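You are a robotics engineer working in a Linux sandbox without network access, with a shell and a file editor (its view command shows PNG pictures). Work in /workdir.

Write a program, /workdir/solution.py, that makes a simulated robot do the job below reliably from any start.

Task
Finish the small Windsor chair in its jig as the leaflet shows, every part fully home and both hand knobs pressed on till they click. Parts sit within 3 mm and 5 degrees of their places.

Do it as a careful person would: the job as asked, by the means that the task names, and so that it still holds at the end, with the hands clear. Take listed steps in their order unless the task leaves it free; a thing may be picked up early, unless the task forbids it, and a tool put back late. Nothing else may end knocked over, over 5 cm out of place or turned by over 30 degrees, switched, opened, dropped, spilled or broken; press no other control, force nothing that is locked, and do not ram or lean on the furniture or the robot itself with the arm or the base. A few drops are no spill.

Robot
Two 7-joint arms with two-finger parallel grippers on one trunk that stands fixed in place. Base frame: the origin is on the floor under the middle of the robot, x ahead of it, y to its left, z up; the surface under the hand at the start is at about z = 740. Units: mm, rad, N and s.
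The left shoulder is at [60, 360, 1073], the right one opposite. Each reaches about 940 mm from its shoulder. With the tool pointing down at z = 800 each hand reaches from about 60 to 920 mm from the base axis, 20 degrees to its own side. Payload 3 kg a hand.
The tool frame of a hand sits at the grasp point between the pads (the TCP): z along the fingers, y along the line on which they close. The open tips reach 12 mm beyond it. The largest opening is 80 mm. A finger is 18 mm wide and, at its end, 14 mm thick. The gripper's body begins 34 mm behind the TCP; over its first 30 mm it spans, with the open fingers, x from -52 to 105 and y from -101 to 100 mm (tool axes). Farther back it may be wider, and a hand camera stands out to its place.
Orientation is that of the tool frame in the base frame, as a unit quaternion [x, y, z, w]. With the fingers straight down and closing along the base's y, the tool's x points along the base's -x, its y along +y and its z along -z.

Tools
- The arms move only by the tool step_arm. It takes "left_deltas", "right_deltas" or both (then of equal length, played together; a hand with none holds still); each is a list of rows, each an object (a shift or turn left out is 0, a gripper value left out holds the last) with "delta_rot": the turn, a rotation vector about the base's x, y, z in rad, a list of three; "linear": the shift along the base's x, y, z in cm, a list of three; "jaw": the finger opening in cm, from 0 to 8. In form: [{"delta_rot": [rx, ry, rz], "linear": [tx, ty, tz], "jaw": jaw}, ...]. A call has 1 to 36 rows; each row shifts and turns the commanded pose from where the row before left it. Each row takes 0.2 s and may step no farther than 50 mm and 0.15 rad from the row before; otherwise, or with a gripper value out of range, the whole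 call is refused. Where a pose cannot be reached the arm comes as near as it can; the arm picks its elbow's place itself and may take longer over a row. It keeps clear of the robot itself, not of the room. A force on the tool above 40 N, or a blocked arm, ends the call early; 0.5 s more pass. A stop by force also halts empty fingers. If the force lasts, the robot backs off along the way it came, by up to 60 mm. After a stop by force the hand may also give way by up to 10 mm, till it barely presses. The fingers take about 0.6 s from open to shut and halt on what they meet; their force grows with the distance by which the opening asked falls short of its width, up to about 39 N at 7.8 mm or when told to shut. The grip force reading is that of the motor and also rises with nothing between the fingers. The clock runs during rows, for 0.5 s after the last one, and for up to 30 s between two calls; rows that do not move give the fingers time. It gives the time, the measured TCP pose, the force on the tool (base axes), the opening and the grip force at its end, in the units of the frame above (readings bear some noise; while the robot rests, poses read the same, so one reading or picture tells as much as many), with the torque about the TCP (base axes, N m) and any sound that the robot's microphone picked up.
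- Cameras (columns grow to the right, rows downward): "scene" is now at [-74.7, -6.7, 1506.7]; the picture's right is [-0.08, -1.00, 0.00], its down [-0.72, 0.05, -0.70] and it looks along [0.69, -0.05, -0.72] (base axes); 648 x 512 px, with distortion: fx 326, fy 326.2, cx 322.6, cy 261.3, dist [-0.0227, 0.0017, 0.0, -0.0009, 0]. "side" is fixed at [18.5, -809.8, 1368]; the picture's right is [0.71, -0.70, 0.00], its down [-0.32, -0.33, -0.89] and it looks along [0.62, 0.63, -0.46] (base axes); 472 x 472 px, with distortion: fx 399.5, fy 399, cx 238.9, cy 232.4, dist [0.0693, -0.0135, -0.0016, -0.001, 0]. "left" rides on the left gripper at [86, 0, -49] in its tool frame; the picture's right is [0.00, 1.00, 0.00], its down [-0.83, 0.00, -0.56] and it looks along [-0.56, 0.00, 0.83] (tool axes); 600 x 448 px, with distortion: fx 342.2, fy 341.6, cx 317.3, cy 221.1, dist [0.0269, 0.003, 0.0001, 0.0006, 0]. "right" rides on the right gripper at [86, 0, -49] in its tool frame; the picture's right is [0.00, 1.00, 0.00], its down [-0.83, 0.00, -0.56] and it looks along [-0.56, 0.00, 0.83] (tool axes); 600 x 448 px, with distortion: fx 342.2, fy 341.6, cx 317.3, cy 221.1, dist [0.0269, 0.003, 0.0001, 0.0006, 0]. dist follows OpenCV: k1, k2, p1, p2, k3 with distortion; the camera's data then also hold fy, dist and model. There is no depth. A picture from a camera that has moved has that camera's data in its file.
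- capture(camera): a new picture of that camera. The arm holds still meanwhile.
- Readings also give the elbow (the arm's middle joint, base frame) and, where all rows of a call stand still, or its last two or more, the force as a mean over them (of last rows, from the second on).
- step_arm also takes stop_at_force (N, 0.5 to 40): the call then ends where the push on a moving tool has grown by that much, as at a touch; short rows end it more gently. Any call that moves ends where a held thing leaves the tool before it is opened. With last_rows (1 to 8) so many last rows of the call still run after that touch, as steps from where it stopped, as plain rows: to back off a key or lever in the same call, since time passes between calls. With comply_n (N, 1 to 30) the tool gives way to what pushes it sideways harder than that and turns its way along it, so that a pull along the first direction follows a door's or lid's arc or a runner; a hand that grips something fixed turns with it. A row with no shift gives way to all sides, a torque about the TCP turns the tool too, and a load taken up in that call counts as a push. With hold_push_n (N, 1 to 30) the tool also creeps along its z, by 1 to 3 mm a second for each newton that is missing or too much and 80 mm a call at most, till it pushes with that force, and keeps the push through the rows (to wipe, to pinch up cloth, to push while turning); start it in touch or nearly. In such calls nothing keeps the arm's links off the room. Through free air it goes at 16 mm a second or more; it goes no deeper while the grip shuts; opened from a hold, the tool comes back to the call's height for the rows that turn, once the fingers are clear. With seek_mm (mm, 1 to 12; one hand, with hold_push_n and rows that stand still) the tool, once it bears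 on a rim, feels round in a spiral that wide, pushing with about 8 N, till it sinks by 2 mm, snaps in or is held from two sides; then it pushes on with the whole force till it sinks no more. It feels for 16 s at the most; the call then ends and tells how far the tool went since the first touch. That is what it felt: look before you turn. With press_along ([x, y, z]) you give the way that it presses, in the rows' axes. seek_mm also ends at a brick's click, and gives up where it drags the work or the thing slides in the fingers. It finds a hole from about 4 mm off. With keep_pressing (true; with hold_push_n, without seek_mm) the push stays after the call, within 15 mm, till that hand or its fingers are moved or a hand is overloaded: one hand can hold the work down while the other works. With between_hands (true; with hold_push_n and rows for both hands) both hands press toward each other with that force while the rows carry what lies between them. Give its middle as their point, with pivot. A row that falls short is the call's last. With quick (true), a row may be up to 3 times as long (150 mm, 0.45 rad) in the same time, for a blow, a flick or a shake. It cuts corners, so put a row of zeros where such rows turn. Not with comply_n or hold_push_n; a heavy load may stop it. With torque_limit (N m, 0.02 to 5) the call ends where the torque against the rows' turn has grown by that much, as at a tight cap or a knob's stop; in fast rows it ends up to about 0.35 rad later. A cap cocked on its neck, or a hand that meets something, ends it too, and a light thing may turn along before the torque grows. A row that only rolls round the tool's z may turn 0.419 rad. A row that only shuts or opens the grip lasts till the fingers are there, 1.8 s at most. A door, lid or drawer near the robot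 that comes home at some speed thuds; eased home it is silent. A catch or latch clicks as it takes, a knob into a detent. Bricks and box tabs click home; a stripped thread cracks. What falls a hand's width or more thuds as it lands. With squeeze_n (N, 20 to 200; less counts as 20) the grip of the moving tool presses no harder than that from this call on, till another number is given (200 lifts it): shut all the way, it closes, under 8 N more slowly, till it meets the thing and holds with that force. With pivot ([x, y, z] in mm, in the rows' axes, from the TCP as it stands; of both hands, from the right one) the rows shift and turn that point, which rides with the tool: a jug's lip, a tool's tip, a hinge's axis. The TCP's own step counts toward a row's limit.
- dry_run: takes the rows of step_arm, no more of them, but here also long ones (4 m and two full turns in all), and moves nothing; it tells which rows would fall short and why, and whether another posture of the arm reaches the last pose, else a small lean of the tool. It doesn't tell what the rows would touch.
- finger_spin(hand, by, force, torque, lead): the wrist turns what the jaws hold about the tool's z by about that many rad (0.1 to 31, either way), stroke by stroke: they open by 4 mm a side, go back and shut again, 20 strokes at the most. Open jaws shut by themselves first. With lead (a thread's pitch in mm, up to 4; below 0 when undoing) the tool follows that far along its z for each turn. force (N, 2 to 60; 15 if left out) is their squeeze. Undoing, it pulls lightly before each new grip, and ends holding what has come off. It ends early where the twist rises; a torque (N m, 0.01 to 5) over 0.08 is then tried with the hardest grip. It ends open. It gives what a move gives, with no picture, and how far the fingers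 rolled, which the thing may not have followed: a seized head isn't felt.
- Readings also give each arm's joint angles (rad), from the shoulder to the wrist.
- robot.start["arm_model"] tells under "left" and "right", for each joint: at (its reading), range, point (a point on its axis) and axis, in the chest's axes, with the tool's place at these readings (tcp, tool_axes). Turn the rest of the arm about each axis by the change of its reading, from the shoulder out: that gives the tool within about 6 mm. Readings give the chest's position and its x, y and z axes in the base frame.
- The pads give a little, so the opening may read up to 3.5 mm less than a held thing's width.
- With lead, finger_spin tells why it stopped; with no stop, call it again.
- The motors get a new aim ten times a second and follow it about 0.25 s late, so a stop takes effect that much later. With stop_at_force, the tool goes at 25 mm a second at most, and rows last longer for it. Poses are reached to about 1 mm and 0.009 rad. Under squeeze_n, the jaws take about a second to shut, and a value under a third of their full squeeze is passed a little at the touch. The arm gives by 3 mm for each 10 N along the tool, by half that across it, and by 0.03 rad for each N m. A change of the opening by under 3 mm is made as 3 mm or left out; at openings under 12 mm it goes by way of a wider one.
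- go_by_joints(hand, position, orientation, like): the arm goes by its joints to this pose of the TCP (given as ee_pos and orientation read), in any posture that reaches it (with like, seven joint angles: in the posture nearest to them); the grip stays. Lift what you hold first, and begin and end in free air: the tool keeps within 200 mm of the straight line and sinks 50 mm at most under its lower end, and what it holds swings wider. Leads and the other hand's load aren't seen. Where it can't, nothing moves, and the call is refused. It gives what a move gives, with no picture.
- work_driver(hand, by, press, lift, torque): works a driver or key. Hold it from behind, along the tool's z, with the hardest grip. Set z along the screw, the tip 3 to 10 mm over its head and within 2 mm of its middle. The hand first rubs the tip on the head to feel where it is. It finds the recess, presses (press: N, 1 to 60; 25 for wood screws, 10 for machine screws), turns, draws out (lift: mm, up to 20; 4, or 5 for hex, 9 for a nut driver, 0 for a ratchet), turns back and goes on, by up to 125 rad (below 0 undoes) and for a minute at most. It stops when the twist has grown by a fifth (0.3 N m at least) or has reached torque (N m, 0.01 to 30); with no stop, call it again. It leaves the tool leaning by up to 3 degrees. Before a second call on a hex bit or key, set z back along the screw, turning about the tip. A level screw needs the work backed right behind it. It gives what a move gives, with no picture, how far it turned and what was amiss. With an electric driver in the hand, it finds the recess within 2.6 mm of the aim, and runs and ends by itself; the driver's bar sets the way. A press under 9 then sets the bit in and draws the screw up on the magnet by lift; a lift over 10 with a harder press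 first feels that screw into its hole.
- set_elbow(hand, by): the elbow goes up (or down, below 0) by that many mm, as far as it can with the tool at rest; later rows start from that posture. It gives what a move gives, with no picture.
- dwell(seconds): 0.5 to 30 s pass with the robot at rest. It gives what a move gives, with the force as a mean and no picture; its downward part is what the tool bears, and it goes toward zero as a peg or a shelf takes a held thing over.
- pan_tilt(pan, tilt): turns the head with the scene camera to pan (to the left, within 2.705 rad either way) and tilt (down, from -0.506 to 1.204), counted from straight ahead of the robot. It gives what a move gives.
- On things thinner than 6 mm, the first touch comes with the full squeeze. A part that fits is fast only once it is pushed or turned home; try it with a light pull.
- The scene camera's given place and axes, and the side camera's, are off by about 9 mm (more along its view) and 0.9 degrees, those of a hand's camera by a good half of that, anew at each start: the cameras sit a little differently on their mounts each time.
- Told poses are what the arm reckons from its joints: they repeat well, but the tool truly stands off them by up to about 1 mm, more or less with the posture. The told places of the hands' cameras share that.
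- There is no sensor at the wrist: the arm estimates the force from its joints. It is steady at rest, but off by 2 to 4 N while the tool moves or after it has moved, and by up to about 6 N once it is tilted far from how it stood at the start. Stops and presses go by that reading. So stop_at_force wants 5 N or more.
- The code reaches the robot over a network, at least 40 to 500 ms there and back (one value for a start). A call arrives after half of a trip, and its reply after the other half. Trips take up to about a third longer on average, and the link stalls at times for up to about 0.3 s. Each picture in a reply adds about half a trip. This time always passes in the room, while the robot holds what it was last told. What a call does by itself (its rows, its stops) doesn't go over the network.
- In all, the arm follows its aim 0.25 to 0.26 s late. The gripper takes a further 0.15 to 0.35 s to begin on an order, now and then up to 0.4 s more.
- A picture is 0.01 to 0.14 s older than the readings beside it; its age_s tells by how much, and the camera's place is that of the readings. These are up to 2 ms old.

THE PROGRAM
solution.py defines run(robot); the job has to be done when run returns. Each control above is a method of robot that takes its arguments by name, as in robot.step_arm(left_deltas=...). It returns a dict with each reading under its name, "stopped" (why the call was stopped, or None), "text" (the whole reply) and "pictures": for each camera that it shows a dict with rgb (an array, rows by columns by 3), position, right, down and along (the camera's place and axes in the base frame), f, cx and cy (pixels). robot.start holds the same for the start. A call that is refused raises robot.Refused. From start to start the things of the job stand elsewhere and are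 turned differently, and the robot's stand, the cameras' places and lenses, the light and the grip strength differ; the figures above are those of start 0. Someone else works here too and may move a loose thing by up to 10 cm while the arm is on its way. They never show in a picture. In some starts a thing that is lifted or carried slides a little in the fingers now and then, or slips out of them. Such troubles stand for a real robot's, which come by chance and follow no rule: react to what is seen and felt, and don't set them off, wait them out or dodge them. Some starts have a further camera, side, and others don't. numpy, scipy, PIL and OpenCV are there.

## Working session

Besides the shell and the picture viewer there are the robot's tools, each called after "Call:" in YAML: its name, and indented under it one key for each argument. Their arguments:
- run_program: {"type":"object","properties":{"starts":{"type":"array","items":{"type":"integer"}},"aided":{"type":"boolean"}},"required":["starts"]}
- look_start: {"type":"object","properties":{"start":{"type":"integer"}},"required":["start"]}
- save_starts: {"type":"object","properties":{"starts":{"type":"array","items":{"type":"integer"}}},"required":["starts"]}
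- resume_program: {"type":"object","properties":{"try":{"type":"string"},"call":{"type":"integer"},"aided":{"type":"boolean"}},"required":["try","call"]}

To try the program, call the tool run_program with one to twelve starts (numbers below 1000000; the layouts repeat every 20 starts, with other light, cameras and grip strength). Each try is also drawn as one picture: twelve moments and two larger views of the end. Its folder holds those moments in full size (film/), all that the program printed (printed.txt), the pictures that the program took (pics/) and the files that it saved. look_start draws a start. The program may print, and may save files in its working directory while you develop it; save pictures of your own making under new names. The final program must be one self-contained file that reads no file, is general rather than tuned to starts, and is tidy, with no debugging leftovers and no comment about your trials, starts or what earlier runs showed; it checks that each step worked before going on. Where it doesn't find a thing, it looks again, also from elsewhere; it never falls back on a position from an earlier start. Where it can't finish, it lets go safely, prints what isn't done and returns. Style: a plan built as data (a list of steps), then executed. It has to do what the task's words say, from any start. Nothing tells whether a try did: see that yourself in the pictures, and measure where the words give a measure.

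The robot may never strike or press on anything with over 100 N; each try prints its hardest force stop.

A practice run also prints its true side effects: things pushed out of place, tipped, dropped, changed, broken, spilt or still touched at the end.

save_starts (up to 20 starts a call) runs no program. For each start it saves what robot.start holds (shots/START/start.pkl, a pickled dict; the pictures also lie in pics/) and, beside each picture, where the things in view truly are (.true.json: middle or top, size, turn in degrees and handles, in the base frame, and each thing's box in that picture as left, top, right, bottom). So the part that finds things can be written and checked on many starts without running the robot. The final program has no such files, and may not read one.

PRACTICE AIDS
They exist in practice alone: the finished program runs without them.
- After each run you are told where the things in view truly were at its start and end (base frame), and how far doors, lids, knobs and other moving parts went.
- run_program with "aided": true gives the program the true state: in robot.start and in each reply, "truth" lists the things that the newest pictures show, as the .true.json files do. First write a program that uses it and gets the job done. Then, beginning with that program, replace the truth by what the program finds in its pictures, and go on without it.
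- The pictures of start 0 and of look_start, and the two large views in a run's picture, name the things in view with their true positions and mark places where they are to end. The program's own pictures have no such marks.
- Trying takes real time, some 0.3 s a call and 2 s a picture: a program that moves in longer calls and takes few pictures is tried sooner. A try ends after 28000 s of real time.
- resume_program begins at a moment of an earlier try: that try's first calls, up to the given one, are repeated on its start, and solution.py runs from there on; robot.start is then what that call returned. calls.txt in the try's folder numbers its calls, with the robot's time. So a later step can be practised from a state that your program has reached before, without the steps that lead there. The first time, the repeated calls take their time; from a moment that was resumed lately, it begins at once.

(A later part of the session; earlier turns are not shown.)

```bash
cd /workdir; cat src/c_vision.py src/e_cal.py
```

```text
# ---------------------------------------------------------------- pictures

FAR = 1e6


class View:
    """A picture with its camera. base is the robot's frame; mount corrects the camera's told place."""

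    def __init__(self, picture, base=Pose(), mount=Pose()):
        self.rgb = picture["rgb"].astype(np.float32)
        u, _, vt = np.linalg.svd(np.array([picture["right"], picture["down"], picture["along"]], float).T)
        self.told = Pose(picture["position"], u @ vt)
        self.pose = base * self.told * mount
        self.focal = np.array([picture["f"], picture.get("fy", picture["f"])], float)
        self.centre = np.array([picture["cx"], picture["cy"]], float)
        self.dist = np.array(picture.get("dist", np.zeros(5)), float)
        self.depth = np.full(self.rgb.shape[:2], FAR, np.float32)

    def project(self, points, pose=None):
        q = (pose or self.pose).local(points)
        x, y = np.moveaxis(np.clip(q[..., :2] / np.maximum(q[..., 2:], 1e-3), -3, 3), -1, 0)
        r2 = np.minimum(x * x + y * y, 3)
        k1, k2, p1, p2, k3 = self.dist
        gain = 1 + r2 * (k1 + r2 * (k2 + r2 * k3))
        return self.centre + self.focal * np.stack([x * gain + 2 * p1 * x * y + p2 * (r2 + 2 * x * x),
                                                    y * gain + 2 * p2 * x * y + p1 * (r2 + 2 * y * y)], -1)

    def sample(self, image, pixels, smooth=cv2.INTER_LINEAR):
        pixels = np.asarray(pixels, np.float32)
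        return cv2.remap(image, pixels[..., 0], pixels[..., 1], smooth, borderMode=cv2.BORDER_REPLICATE)

    def shows(self, points):
        """Which points lie in the picture with nothing known in front of them."""
        pixels, depth = self.project(points), self.pose.local(points)[..., 2]
        height, width = self.depth.shape
        inside = ((pixels > 3) & (pixels < (width - 4, height - 4))).all(-1) & (depth > 20)
        u, v = np.moveaxis(np.where(inside[..., None], pixels, 0).round().astype(int), -1, 0)
        return inside & (depth < self.depth[v, u])

    def behind(self, things, rim=2, ahead=0.0):
        """This view without what lies behind the given (shape, pose) pairs, or up to so far ahead of them."""
        faces = np.concatenate([pose(s.contour(pose.local(self.pose.p))[1])
                                for shape, pose in things for s in shape.solids] + [np.zeros((0, 4, 3))])
        corners = self.pose.local(faces)
        order = [k for k in np.argsort(-corners[..., 2].mean(1)) if corners[k, :, 2].min() > 5]
        index = np.full(self.depth.shape, -1, np.int32)
        for k, face in zip(order, self.project(faces[order]).round().astype(np.int32)):
            cv2.fillConvexPoly(index, face, int(k))
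        v, u = np.nonzero(index >= 0)
        rays = (np.c_[u, v] - self.centre) / self.focal
        rays = np.c_[rays / (1 + self.dist[0] * (rays ** 2).sum(1, keepdims=True)), np.ones(len(u))]
        normals, k = np.cross(corners[:, 2] - corners[:, 0], corners[:, 3] - corners[:, 1]), index[v, u]
        reach = (normals * corners[:, 0]).sum(1)[k] / np.minimum((normals[k] * rays).sum(1), -1e-9)
        depth = np.full_like(self.depth, FAR)
        depth[v, u] = np.clip(reach, corners[..., 2].min(1)[k], corners[..., 2].max(1)[k]) - ahead
        view = copy.copy(self)
        view.depth = np.minimum(self.depth, cv2.erode(depth, np.ones((2 * rim + 1,) * 2, np.uint8)))
        return view

    def less(self, backdrop):
        """What has changed since an earlier picture from the same place."""
        gain = np.median((self.rgb + 1) / (backdrop.rgb + 1), axis=(0, 1))
        view = copy.copy(self)
        view.rgb = 50 * np.tanh(np.abs(self.rgb - gain * backdrop.rgb) / 40)
        return view

    def outline(self, shape, pose, spacing=2.0):
        """Points on the thing's silhouette (in its own frame) and the outward directions there (in the picture)."""
        contours = [s.contour(pose.local(self.pose.p)) for s in shape.solids]
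        edges, faces = (np.concatenate(c) for c in zip(*contours))
        ends = self.project(pose(edges))
        along = ends[:, 1] - ends[:, 0]
        reached = np.r_[0, np.cumsum(np.linalg.norm(along, axis=1))]
        marks = np.interp(np.arange(spacing / 2, reached[-1], max(spacing, reached[-1] / 600)),
                          reached, np.arange(len(reached)))
        index, share = marks.astype(int), (marks % 1)[:, None]
        points = edges[index, 0] * (1 - share) + edges[index, 1] * share
        normals = unit(along[index]) @ np.array([[0, 1], [-1, 0]])
        pixels = self.project(pose(points))
        keep = self.shows(pose(points))
        if keep.any():
            corner = pixels[keep].min(0) - 4
            mask = np.zeros((3 * (pixels[keep].max(0) + 4 - corner)).astype(int)[::-1], np.uint8)
            for face in (3 * (self.project(pose(faces)) - corner)).round().astype(np.int32):
                cv2.fillConvexPoly(mask, face, 1)
            u, v = (3 * (pixels[keep] + 1.2 * normals[keep] - corner)).round().astype(int).T
            keep[keep] = mask[v, u] == 0
        return points[keep], normals[keep]

    def edges(self, shape, pose, reach):
        """Seeks the thing's edge across its silhouette: points, directions, pixels found and their weights."""
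        points, normals = self.outline(shape, pose)
        if len(points) == 0:
            return points, normals, normals, np.zeros(0)
        pixels = self.project(pose(points))
        steps = np.arange(-reach - 2, reach + 2.01, 0.25)
        across = pixels[:, None] + steps[:, None] * normals[:, None]
        aside = normals[:, None] @ np.array([[0, 0.8], [-0.8, 0]])
        colours = sum(self.sample(self.rgb, across + k * aside, cv2.INTER_CUBIC) for k in (-1, 0, 1)) / 3
        fall = -4 * ndimage.gaussian_filter1d(colours, 2.5, axis=1, order=1, mode="nearest")
        strength = np.linalg.norm(fall, axis=2) if reach < 1.6 or shape.tint is None else fall @ unit(shape.tint)
        peaks = (strength >= np.roll(strength, 1, 1)) & (strength > np.roll(strength, -1, 1))
        score = np.where(peaks & (np.abs(steps) <= reach), strength, 0) * np.exp(-0.5 * (steps / reach) ** 2)
        rows, best = np.arange(len(points)), np.clip(score.argmax(1), 1, len(steps) - 2)
        a, b, c = (strength[rows, best + k] for k in (-1, 0, 1))
        offset = steps[best] + 0.125 * np.clip((c - a) / np.maximum(2 * b - a - c, 1e-6), -1, 1)
        weight = np.where(score[rows, best] > 0, np.clip((b - 1.5) / 5, 0, 1), 0)
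        return points, normals, pixels + offset[:, None] * normals, weight


FLAT = (30, 30, 0.01, 1e-5, 1e-5, 0.5)
FREE = (30, 30, 30, 0.5, 0.5, 0.5)


def misfit(view, pose, edges):
    points, normals, found, weight = edges
    return ((view.project(pose(points)) - found) * normals).sum(1) * np.sqrt(weight)


def fit(shape, pose, views, freedom=FLAT, reach=6.0, frame=None):
    """Moves a shape onto its edges in the views. Gives its pose and the share of its silhouette that is confirmed.

    freedom says how far it may be off: mm along, then rad about, the axes of the frame."""
    frame = frame or Pose(pose.p)
    inside, d = frame.inverse() * pose, np.zeros(6)

    def moved(q):
        return frame * Pose().nudged(q * freedom) * inside

    for r in [r for r in (reach, reach * 0.7, reach * 0.45) if r > 2] + [2, 2, 1.5, 1.2]:
        found = [(v, v.edges(shape, moved(d), r)) for v in views]
        if sum(e[3].sum() for _, e in found) < 5:
            return pose, 0.0

        def errors(q):
            at = moved(q)
            return np.concatenate([misfit(v, at, e) for v, e in found])

        jacobian = np.stack([errors(d + 1e-4 * k) for k in np.eye(6)], 1) / 1e-4 - errors(d)[:, None] / 1e-4
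        for _ in range(4):
            e0 = errors(d)
            weighted = jacobian.T / (1 + (e0 / (0.25 * r)) ** 2) / r ** 2
            d = d - np.linalg.solve(weighted @ jacobian + np.eye(6), weighted @ e0 + d)
    return moved(d), support(shape, moved(d), views)


def likeliest(shape, guesses, views):
    """Of (penalty, pose) guesses that differ little from the first, the pose whose silhouette lies best on edges."""
    penalties, poses = zip(*guesses)
    scores = -len(views) * np.array(penalties)
    for view in views:
        points, normals = view.outline(shape, poses[0])
        if len(points) > 5:
            blur = max(0.8, 0.6 * view.focal[0] / np.linalg.norm(poses[0](points) - view.pose.p, axis=1).mean())
            pixels = view.project(np.array([pose(points) for pose in poses]))
            fall = sum(normals[:, k, None] * view.sample(ndimage.gaussian_filter(view.rgb, (blur, blur, 0), order), pixels)
                       for k, order in enumerate([(0, 1, 0), (1, 0, 0)]))
            strength = blur * np.linalg.norm(fall, axis=2)
            scores += (strength / (strength + 5)).sum(1) / max(len(points), 30)
    return poses[scores.argmax()]


def support(shape, pose, views):
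    """The share of a thing's silhouette that lies on edges in the views."""
    hits = []
    for view in views:
        points, normals, found, weight = view.edges(shape, pose, 1.5)
        hits.append(weight * (np.abs(((view.project(pose(points)) - found) * normals).sum(1)) < 0.9))
    hits = np.concatenate(hits)
    return float(hits.sum() / max(len(hits), 15))


def search(stencil, views, area, yaws, cell=2.5, count=1):
    """Where a thing's level outlines best match the views: a list of (score, pose), the best first.

    stencil holds (polygon, tint) pairs, area is (x from, x to, y from, y to)."""
    xs, ys = np.arange(area[0], area[1], cell), np.arange(area[2], area[3], cell)
    layers = {}
    for polygon, tint in stencil:
        closed = np.vstack([polygon, polygon[:1]]) if len(polygon) > 2 else np.asarray(polygon, float)
        reached = np.r_[0, np.cumsum(np.linalg.norm(np.diff(closed, axis=0), axis=1))]
        marks = np.interp(np.linspace(0, reached[-1], int(reached[-1] / 1.5) + 1, endpoint=False),
                          reached, np.arange(len(reached)))
        index = marks.astype(int)
        along = closed[index + 1] - closed[index]
        layers.setdefault((round(float(closed[0, 2]), 1), tint), []).append(
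            np.hstack([closed[index] + along * (marks % 1)[:, None], np.cross(unit(along), Z)]))
    layers = {key: np.concatenate(value) for key, value in layers.items()}
    radius = int(max(np.linalg.norm(v[:, :2], axis=1).max() for v in layers.values()) / cell) + 2
    size = [cv2.getOptimalDFTSize(len(a) + 2 * radius) for a in (ys, xs)]
    grid = np.stack(np.meshgrid(area[0] + cell * (np.arange(size[1]) - radius),
                                area[2] + cell * (np.arange(size[0]) - radius)), -1)
    fields = {key: fft.rfft2(slopes(views, grid, *key)) for key in layers}
    total = sum(len(v) for v in layers.values())
    best, best_yaw = np.full((len(ys), len(xs)), -1.0), np.zeros((len(ys), len(xs)))
    for yaw in yaws:
        spectrum = 0
        for key, marks in layers.items():
            column, row, _ = (np.round(marks[:, :3] @ about(Z, yaw).T / cell).astype(int) + radius).T
            kernel = np.zeros((2, *size), np.float32)
            for k, weights in enumerate((marks[:, 3:] @ about(Z, yaw).T).T[:2]):
                np.add.at(kernel[k], (row, column), weights / total)
            spectrum = spectrum + (fields[key] * np.conj(fft.rfft2(kernel))).sum(0)
        score = fft.irfft2(spectrum, size)[:len(ys), :len(xs)]
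        best_yaw[score > best] = yaw
        best = np.maximum(best, score)
    found = []
    for _ in range(count):
        row, column = np.unravel_index(best.argmax(), best.shape)
        found.append((float(best[row, column]), level(xs[column], ys[row], 0, best_yaw[row, column])))
        best[np.hypot(xs - xs[column], ys[:, None] - ys[row]) < 15] = -1
    return found


def slopes(views, grid, height, tint):
    """The direction in which a tint falls off, over a level grid, as a mean of the views that show each place."""
    points = np.dstack([grid, np.full(grid.shape[:2], height)])
    total, seen = 0, 0
    for view in views:
        pixels = view.project(points)
        image = cv2.GaussianBlur(np.sqrt(view.rgb) @ np.float32(unit(tint)), (0, 0), 0.7)
        flat = cv2.GaussianBlur(view.sample(image, pixels), (0, 0), 0.7)
        fall = -np.array(np.gradient(flat)[::-1])
        shown = view.shows(points)
        total = total + shown * fall / (np.hypot(*fall) + 0.12)
        seen = seen + shown
    return (total / np.maximum(seen, min(len(views), 1.5))).astype(np.float32)


def calibrate(views):
    """From several pictures of the four leg ends: how the camera sits on its mount, and where the robot stands."""
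    scale = np.array([5, 5, 10, 0.01, 0.01, 0.01, 20, 20, 20, 0.001, 0.001, 0.1])
    found = []
    for view in views:
        _, guess = search(DISCS.stencil(2, 0), [view], (-45, 45, -45, 45), np.arange(-10, 11, 2), 1.5)[0]
        seat, _ = fit(DISCS, guess, [view], (10, 10, 15, 0.02, 0.02, 0.05), 8)
        seat, share = fit(DISCS, seat, [view], FREE, 3)
        if share > 0.6:
            found.append((view, view.project(seat(LEG_ENDS))))
    if len(found) < 5:
        raise Trouble("the leg ends on the seat can't be made out")
    guess = found[0][0].told * found[0][0].pose.inverse()

    def solution(q):
        return Pose().nudged(q[:6] * scale[:6]), guess.nudged(q[6:] * scale[6:])

    def errors(q):
        mount, seat = solution(q)
        return np.concatenate([(v.project(seat(LEG_ENDS), v.told * mount) - seen).ravel() / 0.5
                               for v, seen in found] + [q])
    solved = least_squares(errors, np.zeros(12), loss="soft_l1")
    if np.median(np.abs(solved.fun)) > 1.5:
        raise Trouble("the pictures of the seat don't agree")
    mount, seat = solution(solved.x)
    return mount, seat.inverse()
```

```bash
cd /workdir; cat src/d_arm.py src/f_plan.py
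```

```text
# ---------------------------------------------------------------- hands

CAMERA = Pose((86, 0, -49), np.array([[0, 1, 0], [-0.8264, 0, -0.5631], [-0.5631, 0, 0.8264]]).T)
BODY = np.array([[(-21, 21), (-102, 102), (-66, -34)], [(-32, 32), (-104, 104), (-112, -66)],
                 [(-53, -20), (-17, 17), (-82, -42)], [(76, 109), (-15, 15), (-82, -47)],
                 [(20, 80), (-8, 8), (-97, -62)], [(-45, 45), (-26, 26), (-295, -105)],
                 [(-36, 36), (-36, 36), (-295, -105)], [(-26, 26), (-45, 45), (-295, -105)],
                 [(-28, 28), (0, 92), (-148, -108)]], float)
UPPER_ARM, FOREARM, WRIST_OFFSET, HAND_LENGTH, ELBOW_KINK = 326.6, 392.8, 88.0, 207.0, 0.2116
# Balls round the forearm, as (back from the wrist, toward its flat side, radius).
FOREARM_BALLS = np.array([(0, 0, 60), (0, 75, 56), (95, 75, 50), (180, 45, 56), (265, 10, 64), (370, 0, 85)], float)


@cache
def ball(radius):
    return Shape([lathe(list(radius * heading(np.arange(-60.0, 61, 30))[:, 1::-1]), sides=10)], spacing=25)


def hand_boxes(opening):
    """The hand as blocks in its tool frame: two finger tips, two finger roots, then the body."""
    w = opening / 2
    return np.concatenate([[[(-9, 9), (w, w + 14), (-12, 12)], [(-9, 9), (-w - 14, -w), (-12, 12)],
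                            [(-10, 10), (w + 6, w + 26), (-34, -12)], [(-10, 10), (-w - 26, -w - 6), (-34, -12)]], BODY])


@cache
def hand_shape(opening):
    return Shape([box(*b) for b in hand_boxes(opening)], spacing=14)


def aimed(target, azimuth, elevation, distance, aside=0.0, ahead=0.0):
    """The tool pose from which the hand's camera looks down at a target."""
    R = hand_axes(azimuth, 55.7 - elevation)
    eye = np.asarray(target, float) - R @ CAMERA.R @ (aside, ahead, distance)
    return Pose(eye - R @ CAMERA.p, R)


class Trouble(Exception):
    """Something didn't go as planned."""


class Blocked(Trouble):
    """A hand can't get to where it should."""


class Lost(Trouble):
    """A part isn't where it was thought to be."""

    def __init__(self, thing, how="isn't where it was"):
        super().__init__(f"the {thing.kind.name} {how}")
        thing.lost, thing.measured = True, False


@dataclass
class Load:
    """What a hand holds: the thing, its pose in the tool's frame and its width between the fingers."""
    thing: object
    pose: Pose
    width: float


@dataclass
class Posture:
    """How an arm stands: its wrist and elbow, the direction of its forearm and that of the forearm's flat side."""
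    wrist: np.ndarray
    elbow: np.ndarray
    forearm: np.ndarray
    flat: np.ndarray

    @property
    def centres(self):
        return self.wrist + FOREARM_BALLS[:, :2] @ np.array([-self.forearm, self.flat])

    @property
    def balls(self):
        return [(ball(radius), Pose(centre)) for centre, radius in zip(self.centres, FOREARM_BALLS[:, 2])]


class Hand:
    """One arm with its gripper and camera. All poses are in the seat's frame, in which the robot stands at base."""

    def __init__(self, robot, side, readings):
        self.robot, self.side, self.readings = robot, side, readings
        self.sign = 1 if side == "left" else -1
        self.base, self.mount = Pose(), Pose()
        self.rest = Pose((450, 450 * self.sign, 1150), hand_axes(0))
        self.load = None
        self.barred = []

    def reading(self, name):
        return np.array(self.readings[f"{self.side}_{name}"], float)

    @property
    def pose(self):
        return self.base * Pose(self.reading("ee_pos"), Rotation.from_quat(self.reading("orientation")).as_matrix())

    @property
    def opening(self):
        return float(self.reading("opening"))

    @property
    def force(self):
        return self.base.R @ self.reading("contact_force")

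    @property
    def shoulder(self):
        return self.base((60, 360 * self.sign, 1073))

    @property
    def shape(self):
        return hand_shape(round(self.opening))

    def azimuth(self, pose):
        """The hand's heading, counted so that the wrist's end stops don't lie between any two of them."""
        middle = bearing(pose.p - self.shoulder) - 45 * self.sign
        return middle + wrap(bearing(pose.R[:, 1]) - 90 - middle)

    @property
    def posture(self):
        """How the arm stands now, from its joint readings."""
        model = self.readings["arm_model"][self.side]
        link, points, axes = self.base * Pose(self.readings["chest position"]), [], []
        for point, axis, angle in zip(model["point"], model["axis"], self.reading("joint angles") - model["at"]):
            points.append(link(point))
            axes.append(link.R @ axis)
            R = turn(angle * np.array(axis))
            link = link * Pose(point - R @ point, R)
        return Posture(points[5], points[3], -self.sign * axes[4], -self.sign * axes[5])

    def posture_at(self, pose):
        """How the arm would stand in this pose with its elbow up."""
        z, shoulder = pose.R[:, 2], self.shoulder
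        flange = pose.p - HAND_LENGTH * z
        out = unit((flange - shoulder) * (1, 1, 0))
        across = unit(out - z * (out @ z))
        for _ in range(4):
            line = flange - WRIST_OFFSET * across - shoulder
            length = min(max(np.linalg.norm(line), 150), UPPER_ARM + FOREARM - 0.5)
            ahead = line / np.linalg.norm(line)
            down = unit(ahead * ahead[2] - Z)
            bend = np.arccos((length ** 2 + FOREARM ** 2 - UPPER_ARM ** 2) / (2 * length * FOREARM))
            forearm = np.cos(bend + ELBOW_KINK) * ahead + np.sin(bend + ELBOW_KINK) * down
            across = unit(forearm - z * (forearm @ z) + 0.3 * across)
        wrist = flange - WRIST_OFFSET * across
        elbow = wrist - FOREARM * (np.cos(bend) * ahead + np.sin(bend) * down)
        return Posture(wrist, elbow, forearm, self.sign * np.cross(z, across))

    def strain(self, pose):
        """How near the arm is to its limits in this pose: 0 is at ease, over 1 out of reach."""
        posture = self.posture_at(pose)
        line = posture.wrist - self.shoulder
        length, twist = np.linalg.norm(line), self.sign * (self.azimuth(pose) - bearing(pose.p - self.shoulder))
        raised = np.cross(pose.R[:, 2], posture.forearm) @ unit((-line[1], line[0], 0))
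        return max(0, (length - 650) / 55, (350 - length) / 80, (twist - 75) / 32, (-165 - twist) / 32,
                   (raised + 0.1) / 0.6, (330 - self.base.local(pose.p)[0]) / 110)

    def is_barred(self, pose):
        """Whether the hand has lately failed to get to a pose much like this one."""
        return any(pose.near(other, 80) for other in self.barred)

    def between(self, here, there, pace=45.0):
        """Evenly spaced poses that lead from here to there."""
        a, b = self.azimuth(here), self.azimuth(there)
        first = about(Z, -a) @ here.R
        rest = Rotation.from_matrix(about(Z, -b) @ there.R @ first.T).as_rotvec()
        angle = np.hypot(np.radians(b - a), np.linalg.norm(rest)) + min(np.radians(abs(b - a)), abs(rest[2]))
        n = int(max(np.linalg.norm(there.p - here.p) / pace, angle / (0.003 * min(pace, 45)))) + 1
        return [Pose(here.p + s * (there.p - here.p), about(Z, a + s * (b - a)) @ turn(s * rest) @ first)
                for s in np.arange(1, n + 1) / n]

    def through(self, poses, pace=45.0):
        path = [self.pose]
        for there in poses:
            if not path[-1].near(there, 0.05):
                path += self.between(path[-1], there, pace)
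        return path

    def row(self, step):
        return {"linear": list(step[:3] @ self.base.R / 10), "delta_rot": list(step[3:] @ self.base.R)}

    def call(self, control, **arguments):
        try:
            reply = getattr(self.robot, control)(**arguments)
        except self.robot.Refused as refusal:
            raise Trouble(f"the robot refused {control}: {refusal}") from refusal
        self.readings.update(reply)
        counted(self, control, reply)  #D
        return reply

    def play(self, rows, **options):
        for first in range(0, len(rows), 36):
            reply = self.call("step_arm", **{f"{self.side}_deltas": rows[first:first + 36]}, **options)
            if self.load and self.opening < 0.4 * self.load.width:
                thing, self.load = self.load.thing, None
                thing.pose, thing.holder = Pose(self.pose.p), None
                raise Lost(thing, "slipped out of the fingers")
            if reply["stopped"]:
                break
        return reply

    def reaches(self, *poses):
        """Asks the robot whether the hand can go through these poses."""
        path = self.through(poses)
        path = path[:-1:len(path) // 35 + 1] + path[-1:]
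        rows = [self.row(a.to(b)) for a, b in zip(path, path[1:])]
        if not rows:
            return True
        reply = self.call("dry_run", **{f"{self.side}_deltas": rows})
        short(self, path, reply)  #D
        return "fall short" not in reply["text"]

    def go(self, *poses, pace=45.0, jaw=None):
        """Moves through the poses at pace mm a row and makes sure that the hand has arrived."""
        path = self.through(poses, pace)
        if len(path) == 1 and jaw is None:
            return
        rows = [self.row(a.to(b)) for a, b in zip(path, path[1:])] + [self.row(np.zeros(6))]
        if jaw is not None:
            rows[0]["jaw"] = jaw / 10
        reply = self.play(rows)
        off = self.pose.to(path[-1])
        if reply["stopped"] or np.linalg.norm(off[:3]) > 8 or np.linalg.norm(off[3:]) > 0.08:
            raise Blocked(f"the {self.side} hand didn't arrive: {reply['stopped'] or 'out of reach'}")

    def follow(self, way, jaw=None):
        """Goes along a way, putting the elbow right before and after its last stretch."""
        pace = 35 if self.load else 45
        self.go(*way[:-1], pace=pace, jaw=jaw)
        self.raise_elbow()
        if not way[-1].near(way[-2], 0.05):
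            self.go(way[-1], pace=pace)
            self.raise_elbow()

    def raise_elbow(self):
        """Brings the elbow back up if it has swung aside."""
        for _ in range(2):
            posture = self.posture
            aside = (posture.elbow - self.shoulder) @ unit(np.cross(Z, posture.wrist - self.shoulder))
            if abs(aside) > 45:
                self.call("set_elbow", hand=self.side, by=300)
                note("  elbow", self.side, aside, self.reading("joint angles"), self.posture.wrist - self.posture_at(self.pose).wrist)  #D

    @property
    def winding(self):
        """How far the first and third joints have turned against each other."""
        return abs(self.reading("joint angles")[2])

    def unwind(self):
        """Turns the upper arm straight again; this needs free air round the hand."""
        like = self.reading("joint angles")
        like[0], like[2] = like[0] + like[2], 0
        self.call("go_by_joints", hand=self.side, position=list(self.reading("ee_pos")),
                  orientation=list(self.reading("orientation")), like=list(like))
        note("  unwound", self.side, like, self.reading("joint angles"))  #D

    def shift(self, by, pace=45.0, **options):
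        """Shifts the hand without turning it."""
        n = int(np.linalg.norm(by) / pace) + 1
        return self.play([self.row(np.r_[by, 0, 0, 0] / n)] * n, **options)

    def settle(self, target, point=(0, 0, 0), within=0.35):
        """Shifts the hand till a point that rides with it is at the target."""
        for _ in range(3):
            off = target - self.pose(point)
            if np.linalg.norm(off * (1, 1, 0.4)) < within:
                break
            self.shift(off)

    def grip(self, opening, **options):
        return self.play([{"jaw": opening / 10}], **options)

    def look(self):
        view = View(self.call("capture", camera=self.side)["pictures"][self.side], self.base, self.mount)
        view.hand = self.pose
        return view.behind([(Shape(self.shape.solids[:4]), self.pose)], 5)


# ---------------------------------------------------------------- planning

ROOMY = 25.0


@dataclass(eq=False)
class Thing:
    """Something on the bench. Parts have a kind, and a holder while they belong in the rack or the block."""
    shape: Shape
    pose: Pose
    kind: Kind = None
    holder: object = None
    home: bool = False
    measured: bool = False
    lost: bool = False


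@dataclass
class Grasp:
    """How a hand takes a thing and sets it in: the thing's pose at both ends, as turned for this hold."""
    hand: Hand
    thing: Thing
    hold: Hold
    start: Pose
    goal: Pose


def ranked(options, extra):
    """Yields (cost, item) pairs from the best on, with extra(item) added to each cost; infinite ones are left out."""
    heap = [(cost, k, False, item) for k, (cost, item) in enumerate(options) if cost < np.inf]
    heapq.heapify(heap)
    while heap:
        cost, k, complete, item = heapq.heappop(heap)
        if complete:
            yield cost, item
        elif (cost := cost + extra(item)) < np.inf:
            heapq.heappush(heap, (cost, k, True, item))


def cheapest(options, extra):
    return next(ranked(options, extra), (np.inf, None))


def effort(hand, poses):
    strain = max(hand.strain(pose) for pose in poses)
    return 3 * strain ** 2 if strain < 1 and not any(map(hand.is_barred, poses)) else np.inf


def crowding(gap):
    return (max(0, 20 - gap) / 8) ** 2 if gap > 5 else np.inf


class Room:
    """The space round a hand, given by points on all that it must keep clear of."""

    def __init__(self, hand, things):
        self.hand = hand
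        self.points = np.concatenate([pose(shape.points) for shape, pose in things])
        self.tree = cKDTree(self.points)

    def gap(self, pose, opening):
        """How far the hand and forearm stay from everything; the fingers need less room, so their gap counts more."""
        boxes = hand_boxes(opening)
        middles, halves = boxes.mean(2), np.diff(boxes)[..., 0] / 2
        lowest = pose(middles)[:, 2] - halves @ np.abs(pose.R[2])
        q = pose.local(self.points[self.points[:, 2] > lowest.min() - 2 * ROOMY]).astype(np.float32)
        q = q[(np.abs(q - (28, 0, -140)) < (81 + ROOMY, 104 + ROOMY, 155 + ROOMY)).all(1)]
        outside = np.maximum(np.abs(q[:, None] - middles) - halves, 0)
        gaps = np.minimum(np.sqrt((outside ** 2).sum(2).min(0, initial=1e4)), lowest - BENCH + 4)
        arm = self.tree.query(self.hand.posture_at(pose).centres, distance_upper_bound=130)[0] - FOREARM_BALLS[:, 2]
        return min(2.5 * gaps[:4].min(), gaps[4:].min(), arm.min() - 10)

    def loaded_gap(self, pose, opening):
        gap, load = self.gap(pose, opening), self.hand.load
        if load:
            points = (pose * load.pose)(load.thing.shape.points[::3])
            gap = min(gap, self.tree.query(points, distance_upper_bound=2 * ROOMY)[0].min(), points[:, 2].min() - BENCH)
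        return gap

    def blocked(self, eye, targets):
        """The share of the lines of sight that pass close by something."""
        lines = [target + unit(eye - target) * np.arange(25, np.linalg.norm(eye - target), 5)[:, None] for target in targets]
        return np.mean([self.tree.query(line, distance_upper_bound=9)[0].min() < 9 for line in lines])

    def route(self, goal, opening):
        """A short way to the goal that keeps its distance: up, across (perhaps round the front) and down."""
        hand, here = self.hand, self.hand.pose
        ends = [(end.p, 0.8 * self.loaded_gap(end, opening) - 1) for end in (here, goal)]
        strain = max(1.0, hand.strain(here) + 0.1)

        def fault(way):
            worst = 0
            for pose in hand.through(way, 20)[1:]:
                wanted = min([ROOMY] + [gap + 0.25 * np.linalg.norm((pose.p - end)[:2]) for end, gap in ends])
                gap = self.loaded_gap(pose, opening)
                if gap < min(0.5 * wanted, wanted - 4):
                    return np.inf
                worst = max(worst, 150 * (wanted - gap), 2000 * (hand.strain(pose) - strain))
            return worst

        options = []
        for height in np.arange(min(here.p[2], goal.p[2]), 430, 30):
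            first, last = (end.shifted(max(0, height - end.p[2]) * Z) for end in (here, goal))
            across = hand.between(first, last)
            for detour in (0 * X, -80 * X, 80 * hand.sign * Y - 80 * X, 160 * hand.sign * Y - 80 * X):
                way = [first, across[(len(across) - 1) // 2].shifted(detour), last, goal]
                options.append((np.linalg.norm(np.diff([here.p] + [w.p for w in way], axis=0), axis=1).sum(), way))
        return next((way for _, way in islice(ranked(options, fault), 5) if hand.reaches(*way)), None)

    def vantage(self, targets, azimuth, elevation, distance, aside, sight):
        """A pose from which the hand sees the targets past all that is in sight, as near to the wish as can be."""
        targets = np.reshape(targets, (-1, 3))
        options = [((a / 35) ** 2 + ((e - elevation) / 15) ** 2 + 6 * (d - 1), (azimuth + a, e, d * distance))
                   for a in range(-170, 180, 10) for e in elevation + np.arange(-50, 51, 10) if 12 < e < 92
                   for d in (1, 1.15, 1.3, 1.6, 2)]

        def trouble(option):
            pose = aimed(targets.mean(0), *option, aside)
            cost = effort(self.hand, [pose])
            if cost == np.inf or self.gap(pose, 80) < ROOMY:
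                return np.inf
            return cost + 5 * sight.blocked(pose(CAMERA.p), targets)

        option = cheapest(options, trouble)[1]
        if option is None:
            raise Blocked(f"the {self.hand.side} hand finds no place to look from")
        return aimed(targets.mean(0), *option, aside)


def rise(kind, pose, hold):
    """How far a hand must go up from its hold till the fingers are well over the part."""
    return max(40, pose(kind.shape.points)[:, 2].max() - (pose * hold.tool).p[2] + 35)


def best_spin(room, kind, pose, hold, stroke):
    """The cost and the pose of a part, turned so that the hand has most room to come down on it with this hold."""
    hand, heights = room.hand, np.arange(0, stroke + rise(kind, pose, hold) + 1, 20)

    def crowded(spun):
        worst = 0
        for height in heights:
            if worst < np.inf:
                worst = max(worst, crowding(room.gap((spun * hold.tool).shifted(height * Z), hold.width + 12)))
        return worst

    options = []
    for spun in (pose * level(0, 0, 0, spin) for spin in kind.spins):
        tool = spun * hold.tool
        if abs(tool.R[2, 1]) < 0.15 and tool.R[2, 2] < -0.4:
            twist = wrap(hand.azimuth(tool) - bearing(tool.p - hand.shoulder))
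            options.append((effort(hand, [tool, tool.shifted(heights[-1] * Z)]) + (twist / 120) ** 2, spun))
    return cheapest(options, crowded)


def plan_grasp(rooms, home):
    """The best way to take a part to its home; rooms holds a room for each (hand, part) that may be used."""
    ends, found = {}, {}

    def both_ends(option):
        hand, thing, hold = option
        if (hand, hold) not in ends:
            ends[hand, hold] = best_spin(rooms[hand, thing], thing.kind, home, hold, thing.kind.stroke)
        placing, goal = ends[hand, hold]
        if goal is None:
            return np.inf
        taking, start = best_spin(rooms[hand, thing], thing.kind, thing.pose, hold, 0)
        found[option] = Grasp(hand, thing, hold, start, goal)
        return placing + taking

    options = [(hold.cost + np.linalg.norm(thing.pose.p - home.p) / 1000 + 0.5 * (hand.sign * thing.pose.p[1] < 0),
                (hand, thing, hold)) for hand, thing in rooms for hold in thing.kind.holds]
    cost, option = cheapest(options, both_ends)
    if option is None:
        raise Blocked("neither hand can take the part to its place")
    found[option].cost = cost  #D
    return found[option]
```

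```bash
cd /workdir; cat src/g_shop.py
```

```text
# ---------------------------------------------------------------- the workshop

BENCH_HEIGHT = 740.0
BENCH_AREA = (-260, 300, -640, 480)
ALL_ROUND, HALF_ROUND = range(0, 360, 3), range(-90, 90, 3)
PROPPED = (30, 30, 8, 0.06, 0.06, 0.3)

# Views as (azimuth from the shoulder's bearing, elevation, distance, aside), mirrored for the right hand.
SEAT_VIEWS = [(40, 56, 230, 0), (40, 56, 260, 100), (40, 56, 260, -100), (60, 45, 220, 0), (10, 30, 230, 0),
              (10, 85, 210, 0), (-30, 70, 200, 0), (-40, 35, 230, 0), (-85, 55, 220, 0)]
# Views as (x, y, azimuth, elevation, distance), likewise; each further list is for what the one before didn't show.
BENCH_VIEWS = [[(-110, 60, -20, 75, 400), (40, 260, 0, 75, 460), (0, 260, -70, 65, 440), (-60, 400, 0, 75, 440)],
               [(120, 120, -80, 70, 420), (-150, 250, 20, 80, 380), (-60, 100, -40, 45, 480), (100, 380, -20, 60, 440)]]


class Workshop:
    """Both hands and all that is known of the bench."""

    def __init__(self, robot):
        self.robot = robot
        readings = dict(robot.start)
        self.hands = [Hand(robot, side, readings) for side in ("left", "right")]
        self.things = [Thing(SEAT, Pose()), Thing(JIG, Pose())]

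    def other(self, hand):
        return self.hands[hand is self.hands[0]]

    def loose(self, kind):
        return [thing for thing in self.things if thing.kind is kind and not thing.home]

    def standing(self, *without):
        held = [hand.load.thing for hand in self.hands if hand.load]
        return [(t.shape, t.pose) for t in self.things if not (t.lost or t in without or t in held)]

    def room(self, hand, also=()):
        other = self.other(hand)
        carried = [(other.load.thing.shape, other.pose * other.load.pose)] if other.load else []
        return Room(hand, self.standing() + [(other.shape, other.pose)] + other.posture.balls + carried + list(also))

    # ------------------------------------------------------------ getting about

    def travel(self, hand, goal, jaw=None, insist=True):
        """Takes a hand to the goal on a clear way; if it insists, the other one is sent aside where there is none."""
        if hand.winding > 1.3 and not hand.load:
            self.park(hand)
        opening = max(hand.opening, jaw or 0)
        way = self.room(hand).route(goal, opening)
        if way is None and insist:
            self.park(self.other(hand))
            way = self.room(hand).route(goal, opening)
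        try:
            if way is None:
                raise Blocked(f"there is no clear way for the {hand.side} hand")
            hand.follow(way, jaw)
        except Blocked as e:  #R         except Blocked:
            note("  barred", hand.side, e, goal.p)  #D
            hand.barred.append(goal)
            raise

    def park(self, hand):
        goal = hand.base * hand.rest
        if not hand.pose.near(goal, 10):
            way = self.room(hand).route(goal, hand.opening)
            if way is None:
                note("  no way to park", hand.side)  #D
                way = [hand.pose.shifted(max(0, 300 - hand.pose.p[2]) * Z), goal]
            hand.follow(way)
        if hand.winding > 0.6:
            hand.unwind()

    def visit(self, hand, wish, sight, also=(), insist=True):
        """Takes a hand to a vantage, or to the next best if it can't get there."""
        for tries_left in range(4, -1, -1):
            pose = self.room(hand, also).vantage(*wish, sight)
            try:
                return hand.pose.near(pose, 5) or self.travel(hand, pose, 80, insist)
            except Blocked:
                if not tries_left:
                    raise

    def look(self, hand):
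        """A picture from where the hand is, without what the other hand hides."""
        other = self.other(hand)
        return keep(hand.look().behind([(other.shape, other.pose)], 4), hand)  #R         return hand.look().behind([(other.shape, other.pose)], 4)

    def look_at(self, hand, targets, azimuth, elevation, distance, aside=0.0, without=()):
        sight = Room(hand, [t for t in self.standing(*without) if t[0] is not UNEXPLORED] + [(DISCS, Pose(BENCH * Z))])
        self.visit(hand, (targets, azimuth, elevation, distance, aside), sight)
        return self.look(hand)

    def look_round(self, hand, wishes):
        views = [self.look_at(hand, (x, y * hand.sign, BENCH), azimuth * hand.sign, *rest, without=self.things)
                 for x, y, azimuth, *rest in wishes]
        self.park(hand)
        return views

    def bare(self, views, *without, ahead=0.0):
        """The views without what the known things hide, but for the given ones."""
        return [view.behind([t for t in self.standing(*without) if t[0] is not UNEXPLORED], ahead=ahead) for view in views]

    # ------------------------------------------------------------ finding things

    def find_seat(self):
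        """Places the seat roughly from the head's camera, then finely from each hand's."""
        for hand in self.hands:
            hand.go(hand.rest)
        height = BENCH_HEIGHT - BENCH
        for pan in (None, 0.0, 0.35, -0.35):
            if pan is not None:
                self.hands[0].call("pan_tilt", pan=pan, tilt=0.75)
            view = View(self.hands[0].call("capture", camera="scene")["pictures"]["scene"])
            score, seat = search(SEAT.stencil(2, height) + DISCS.stencil(2, height), [view],
                                 (300, 850, -400, 400), range(-30, 31, 3))[0]
            note("seat", score, ps(seat))  #D
            if score > 0.45:
                break
        else:
            raise Trouble("the seat isn't to be seen")
        for hand in self.hands:
            hand.base = seat.shifted(height * Z).inverse()
        self.things.append(Thing(UNEXPLORED, Pose()))

    def calibrate(self, hand):
        ahead = bearing(-hand.shoulder)
        views = [self.look_at(hand, (0, 0, 0), ahead + azimuth * hand.sign, *rest) for azimuth, *rest in SEAT_VIEWS]
        hand.mount, hand.base = calibrate(views)
        note("calibrated", ps(hand.base.inverse()), hand.mount.to(Pose()))  #D

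    def seek(self, shape, views, stencil, yaws, height=0.0, freedom=FLAT, area=BENCH_AREA):
        """Places where a shape may lie on the bench, as (how well it matches, pose), the likeliest first."""
        found = []
        for score, guess in search(stencil, views, area, yaws, count=5):
            pose, share = fit(shape, guess.shifted((BENCH + height) * Z), views, freedom)
            found.append((0.5 * (share + score), pose))
        found.sort(key=lambda f: -f[0])
        note("seek", [(round(s, 2), np.round(p.p).astype(int).tolist(), round(p.yaw)) for s, p in found[:3]])  #D
        return found

    def seek_part(self, kind, views, area=BENCH_AREA):
        height, freedom = (8, PROPPED) if kind is RAIL else (0, FLAT)
        return self.seek(kind.shape, views, kind.shape.stencil(3, BENCH + height), [0] if kind is KNOB else ALL_ROUND,
                         height, freedom, area)

    def seek_holder(self, shape, contents, views):
        """Places of a rack or block, judged by how well its parts show there too."""
        def filled(pose):
            return np.mean([fit(kind.shape, pose * spot, views, FLAT, 3)[1] for kind, spot in contents[::2]])

        places = [pose * level(0, 0, 0, spin) for _, pose in self.seek(shape, views, shape.stencil(2, BENCH), HALF_ROUND)[:3]
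                  for spin in (0, 180)]
        return sorted(((filled(pose), pose) for pose in places), key=lambda f: -f[0])

    def take_stock(self, views):
        """Notes the large things that the views show, each hiding its place from the next."""
        for kind in (RAIL, CREST):
            match, pose = self.seek_part(kind, self.bare(views, ahead=30))[0]
            note(kind.name, match)  #D
            if match < 0.6:
                raise Trouble(f"the {kind.name} isn't to be seen")
            self.things.append(Thing(kind.shape, pose, kind))
        for shape, contents in ((BLOCK, IN_BLOCK), (RACK, IN_RACK)):
            match, pose = self.seek_holder(shape, contents, self.bare(views, ahead=30))[0]
            note(contents[0][0].name, match, ps(pose))  #D
            if match < 0.45:
                raise Trouble(f"the {contents[0][0].name}s aren't to be seen")
            holder = Thing(shape, pose)
            self.things += [holder] + [Thing(kind.shape, pose * spot, kind, holder) for kind, spot in contents]
        foot = [(np.array([[0, 210, BENCH], [0, -210, BENCH]]), WHITE)]
        score, pose = search(foot, self.bare(views, ahead=30), (130, 400, -500, 400), range(-45, 46, 2))[0]
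        note("leaflet", score, ps(pose))  #D
        if score > 0.6:
            self.things.append(Thing(LEAFLET, pose.shifted(BENCH * Z)))
        for shape, outline, yaws in ((OTHER_KIT, Shape(OTHER_KIT.solids[:1], WALNUT), HALF_ROUND), (REST, REST, ALL_ROUND)):
            match, pose = self.seek(outline, self.bare(views, ahead=30), outline.stencil(2, BENCH), yaws)[0]
            if match > 0.3:
                self.things.append(Thing(shape, pose))
        for match, pose in self.seek_part(KNOB, self.bare(views, ahead=30)):
            if match > 0.6 and all(np.linalg.norm(pose.p - knob.pose.p) > 15 for knob in self.loose(KNOB)):
                self.things.append(Thing(KNOB.shape, level(*pose.p), KNOB))
        if len(self.loose(KNOB)) < 2:
            raise Trouble("the hand knobs aren't both to be seen")

    def survey(self):
        """Looks over the bench from both hands, and notes the parts and all else that stands there."""
        self.find_seat()
        known, views = self.things[:2], []
        for attempt, wishes in enumerate(BENCH_VIEWS):
            for hand in self.hands:
                if attempt == 0:
                    self.calibrate(hand)
                views += self.look_round(hand, wishes)
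            self.things = list(known)
            try:
                return self.take_stock(views)
            except Trouble as missing:
                self.things, trouble = known + [Thing(UNEXPLORED, Pose())], missing
        raise trouble

    def inspect(self, hand, things):
        """Measures things that stand together from close by, from two sides."""
        points = np.concatenate([thing.pose(thing.shape.points) for thing in things])
        middle, size = (points.min(0) + points.max(0)) / 2, np.ptp(points, axis=0).max()
        ahead = bearing(middle - hand.shoulder)
        targets = middle + 0.3 * size * np.array([X, -X, Y, -Y])
        views = [self.look_at(hand, targets, ahead + aside * hand.sign, 55, 150 + 0.55 * size, without=things)
                 for aside in (35, -35)]
        for thing in things:
            pose, share = fit(thing.shape, thing.pose, self.bare(views, thing), PROPPED if thing.kind is RAIL else FLAT, 5)
            note("inspect", thing.kind.name, share, ps(pose), pose.p - thing.pose.p, [v.tag for v in views])  #D
            if share > 0.5:
                thing.pose, thing.measured = pose, True

    def lookouts(self, thing):
        """Yields ever more views, with the area that they cover: first round a thing's last place, then the whole bench."""
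        x, y, _ = thing.pose(thing.shape.points).mean(0)
        hand = self.hands[int(y < 0)]
        self.park(self.other(hand))
        ahead = bearing((x, y, 0) - hand.shoulder)
        views = [self.look_at(hand, (x, y, BENCH), ahead + aside, 70, 400) for aside in (35, -35)]
        x, y, _ = thing.pose.p
        yield views, (x - 180, x + 180, y - 180, y + 180)
        self.park(hand)
        for wishes in BENCH_VIEWS:
            for hand in self.hands:
                views += self.look_round(hand, wishes)
            yield views, BENCH_AREA

    def refind(self, thing):
        """Finds a part that isn't where it was, and with it the holder in which it stands."""
        group = [t for t in self.things if t.holder is thing.holder] if thing.holder else []
        for views, area in self.lookouts(thing):
            if thing.holder:
                holder = thing.holder
                contents = [(t.kind, holder.pose.inverse() * t.pose) for t in group]
                match, pose = self.seek_holder(holder.shape, contents, self.bare(views, holder, *group, ahead=30))[0]
                if match > 0.45:
                    holder.pose, thing.lost = pose, False
                    for t, (_, spot) in zip(group, contents):
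                        t.pose, t.measured = pose * spot, False
                    return
            else:
                match, pose = self.seek_part(thing.kind, self.bare(views), area)[0]
                if match > 0.6:
                    thing.pose, thing.lost = pose, False
                    return
        raise Trouble(f"the {thing.kind.name} isn't to be seen anywhere")
```

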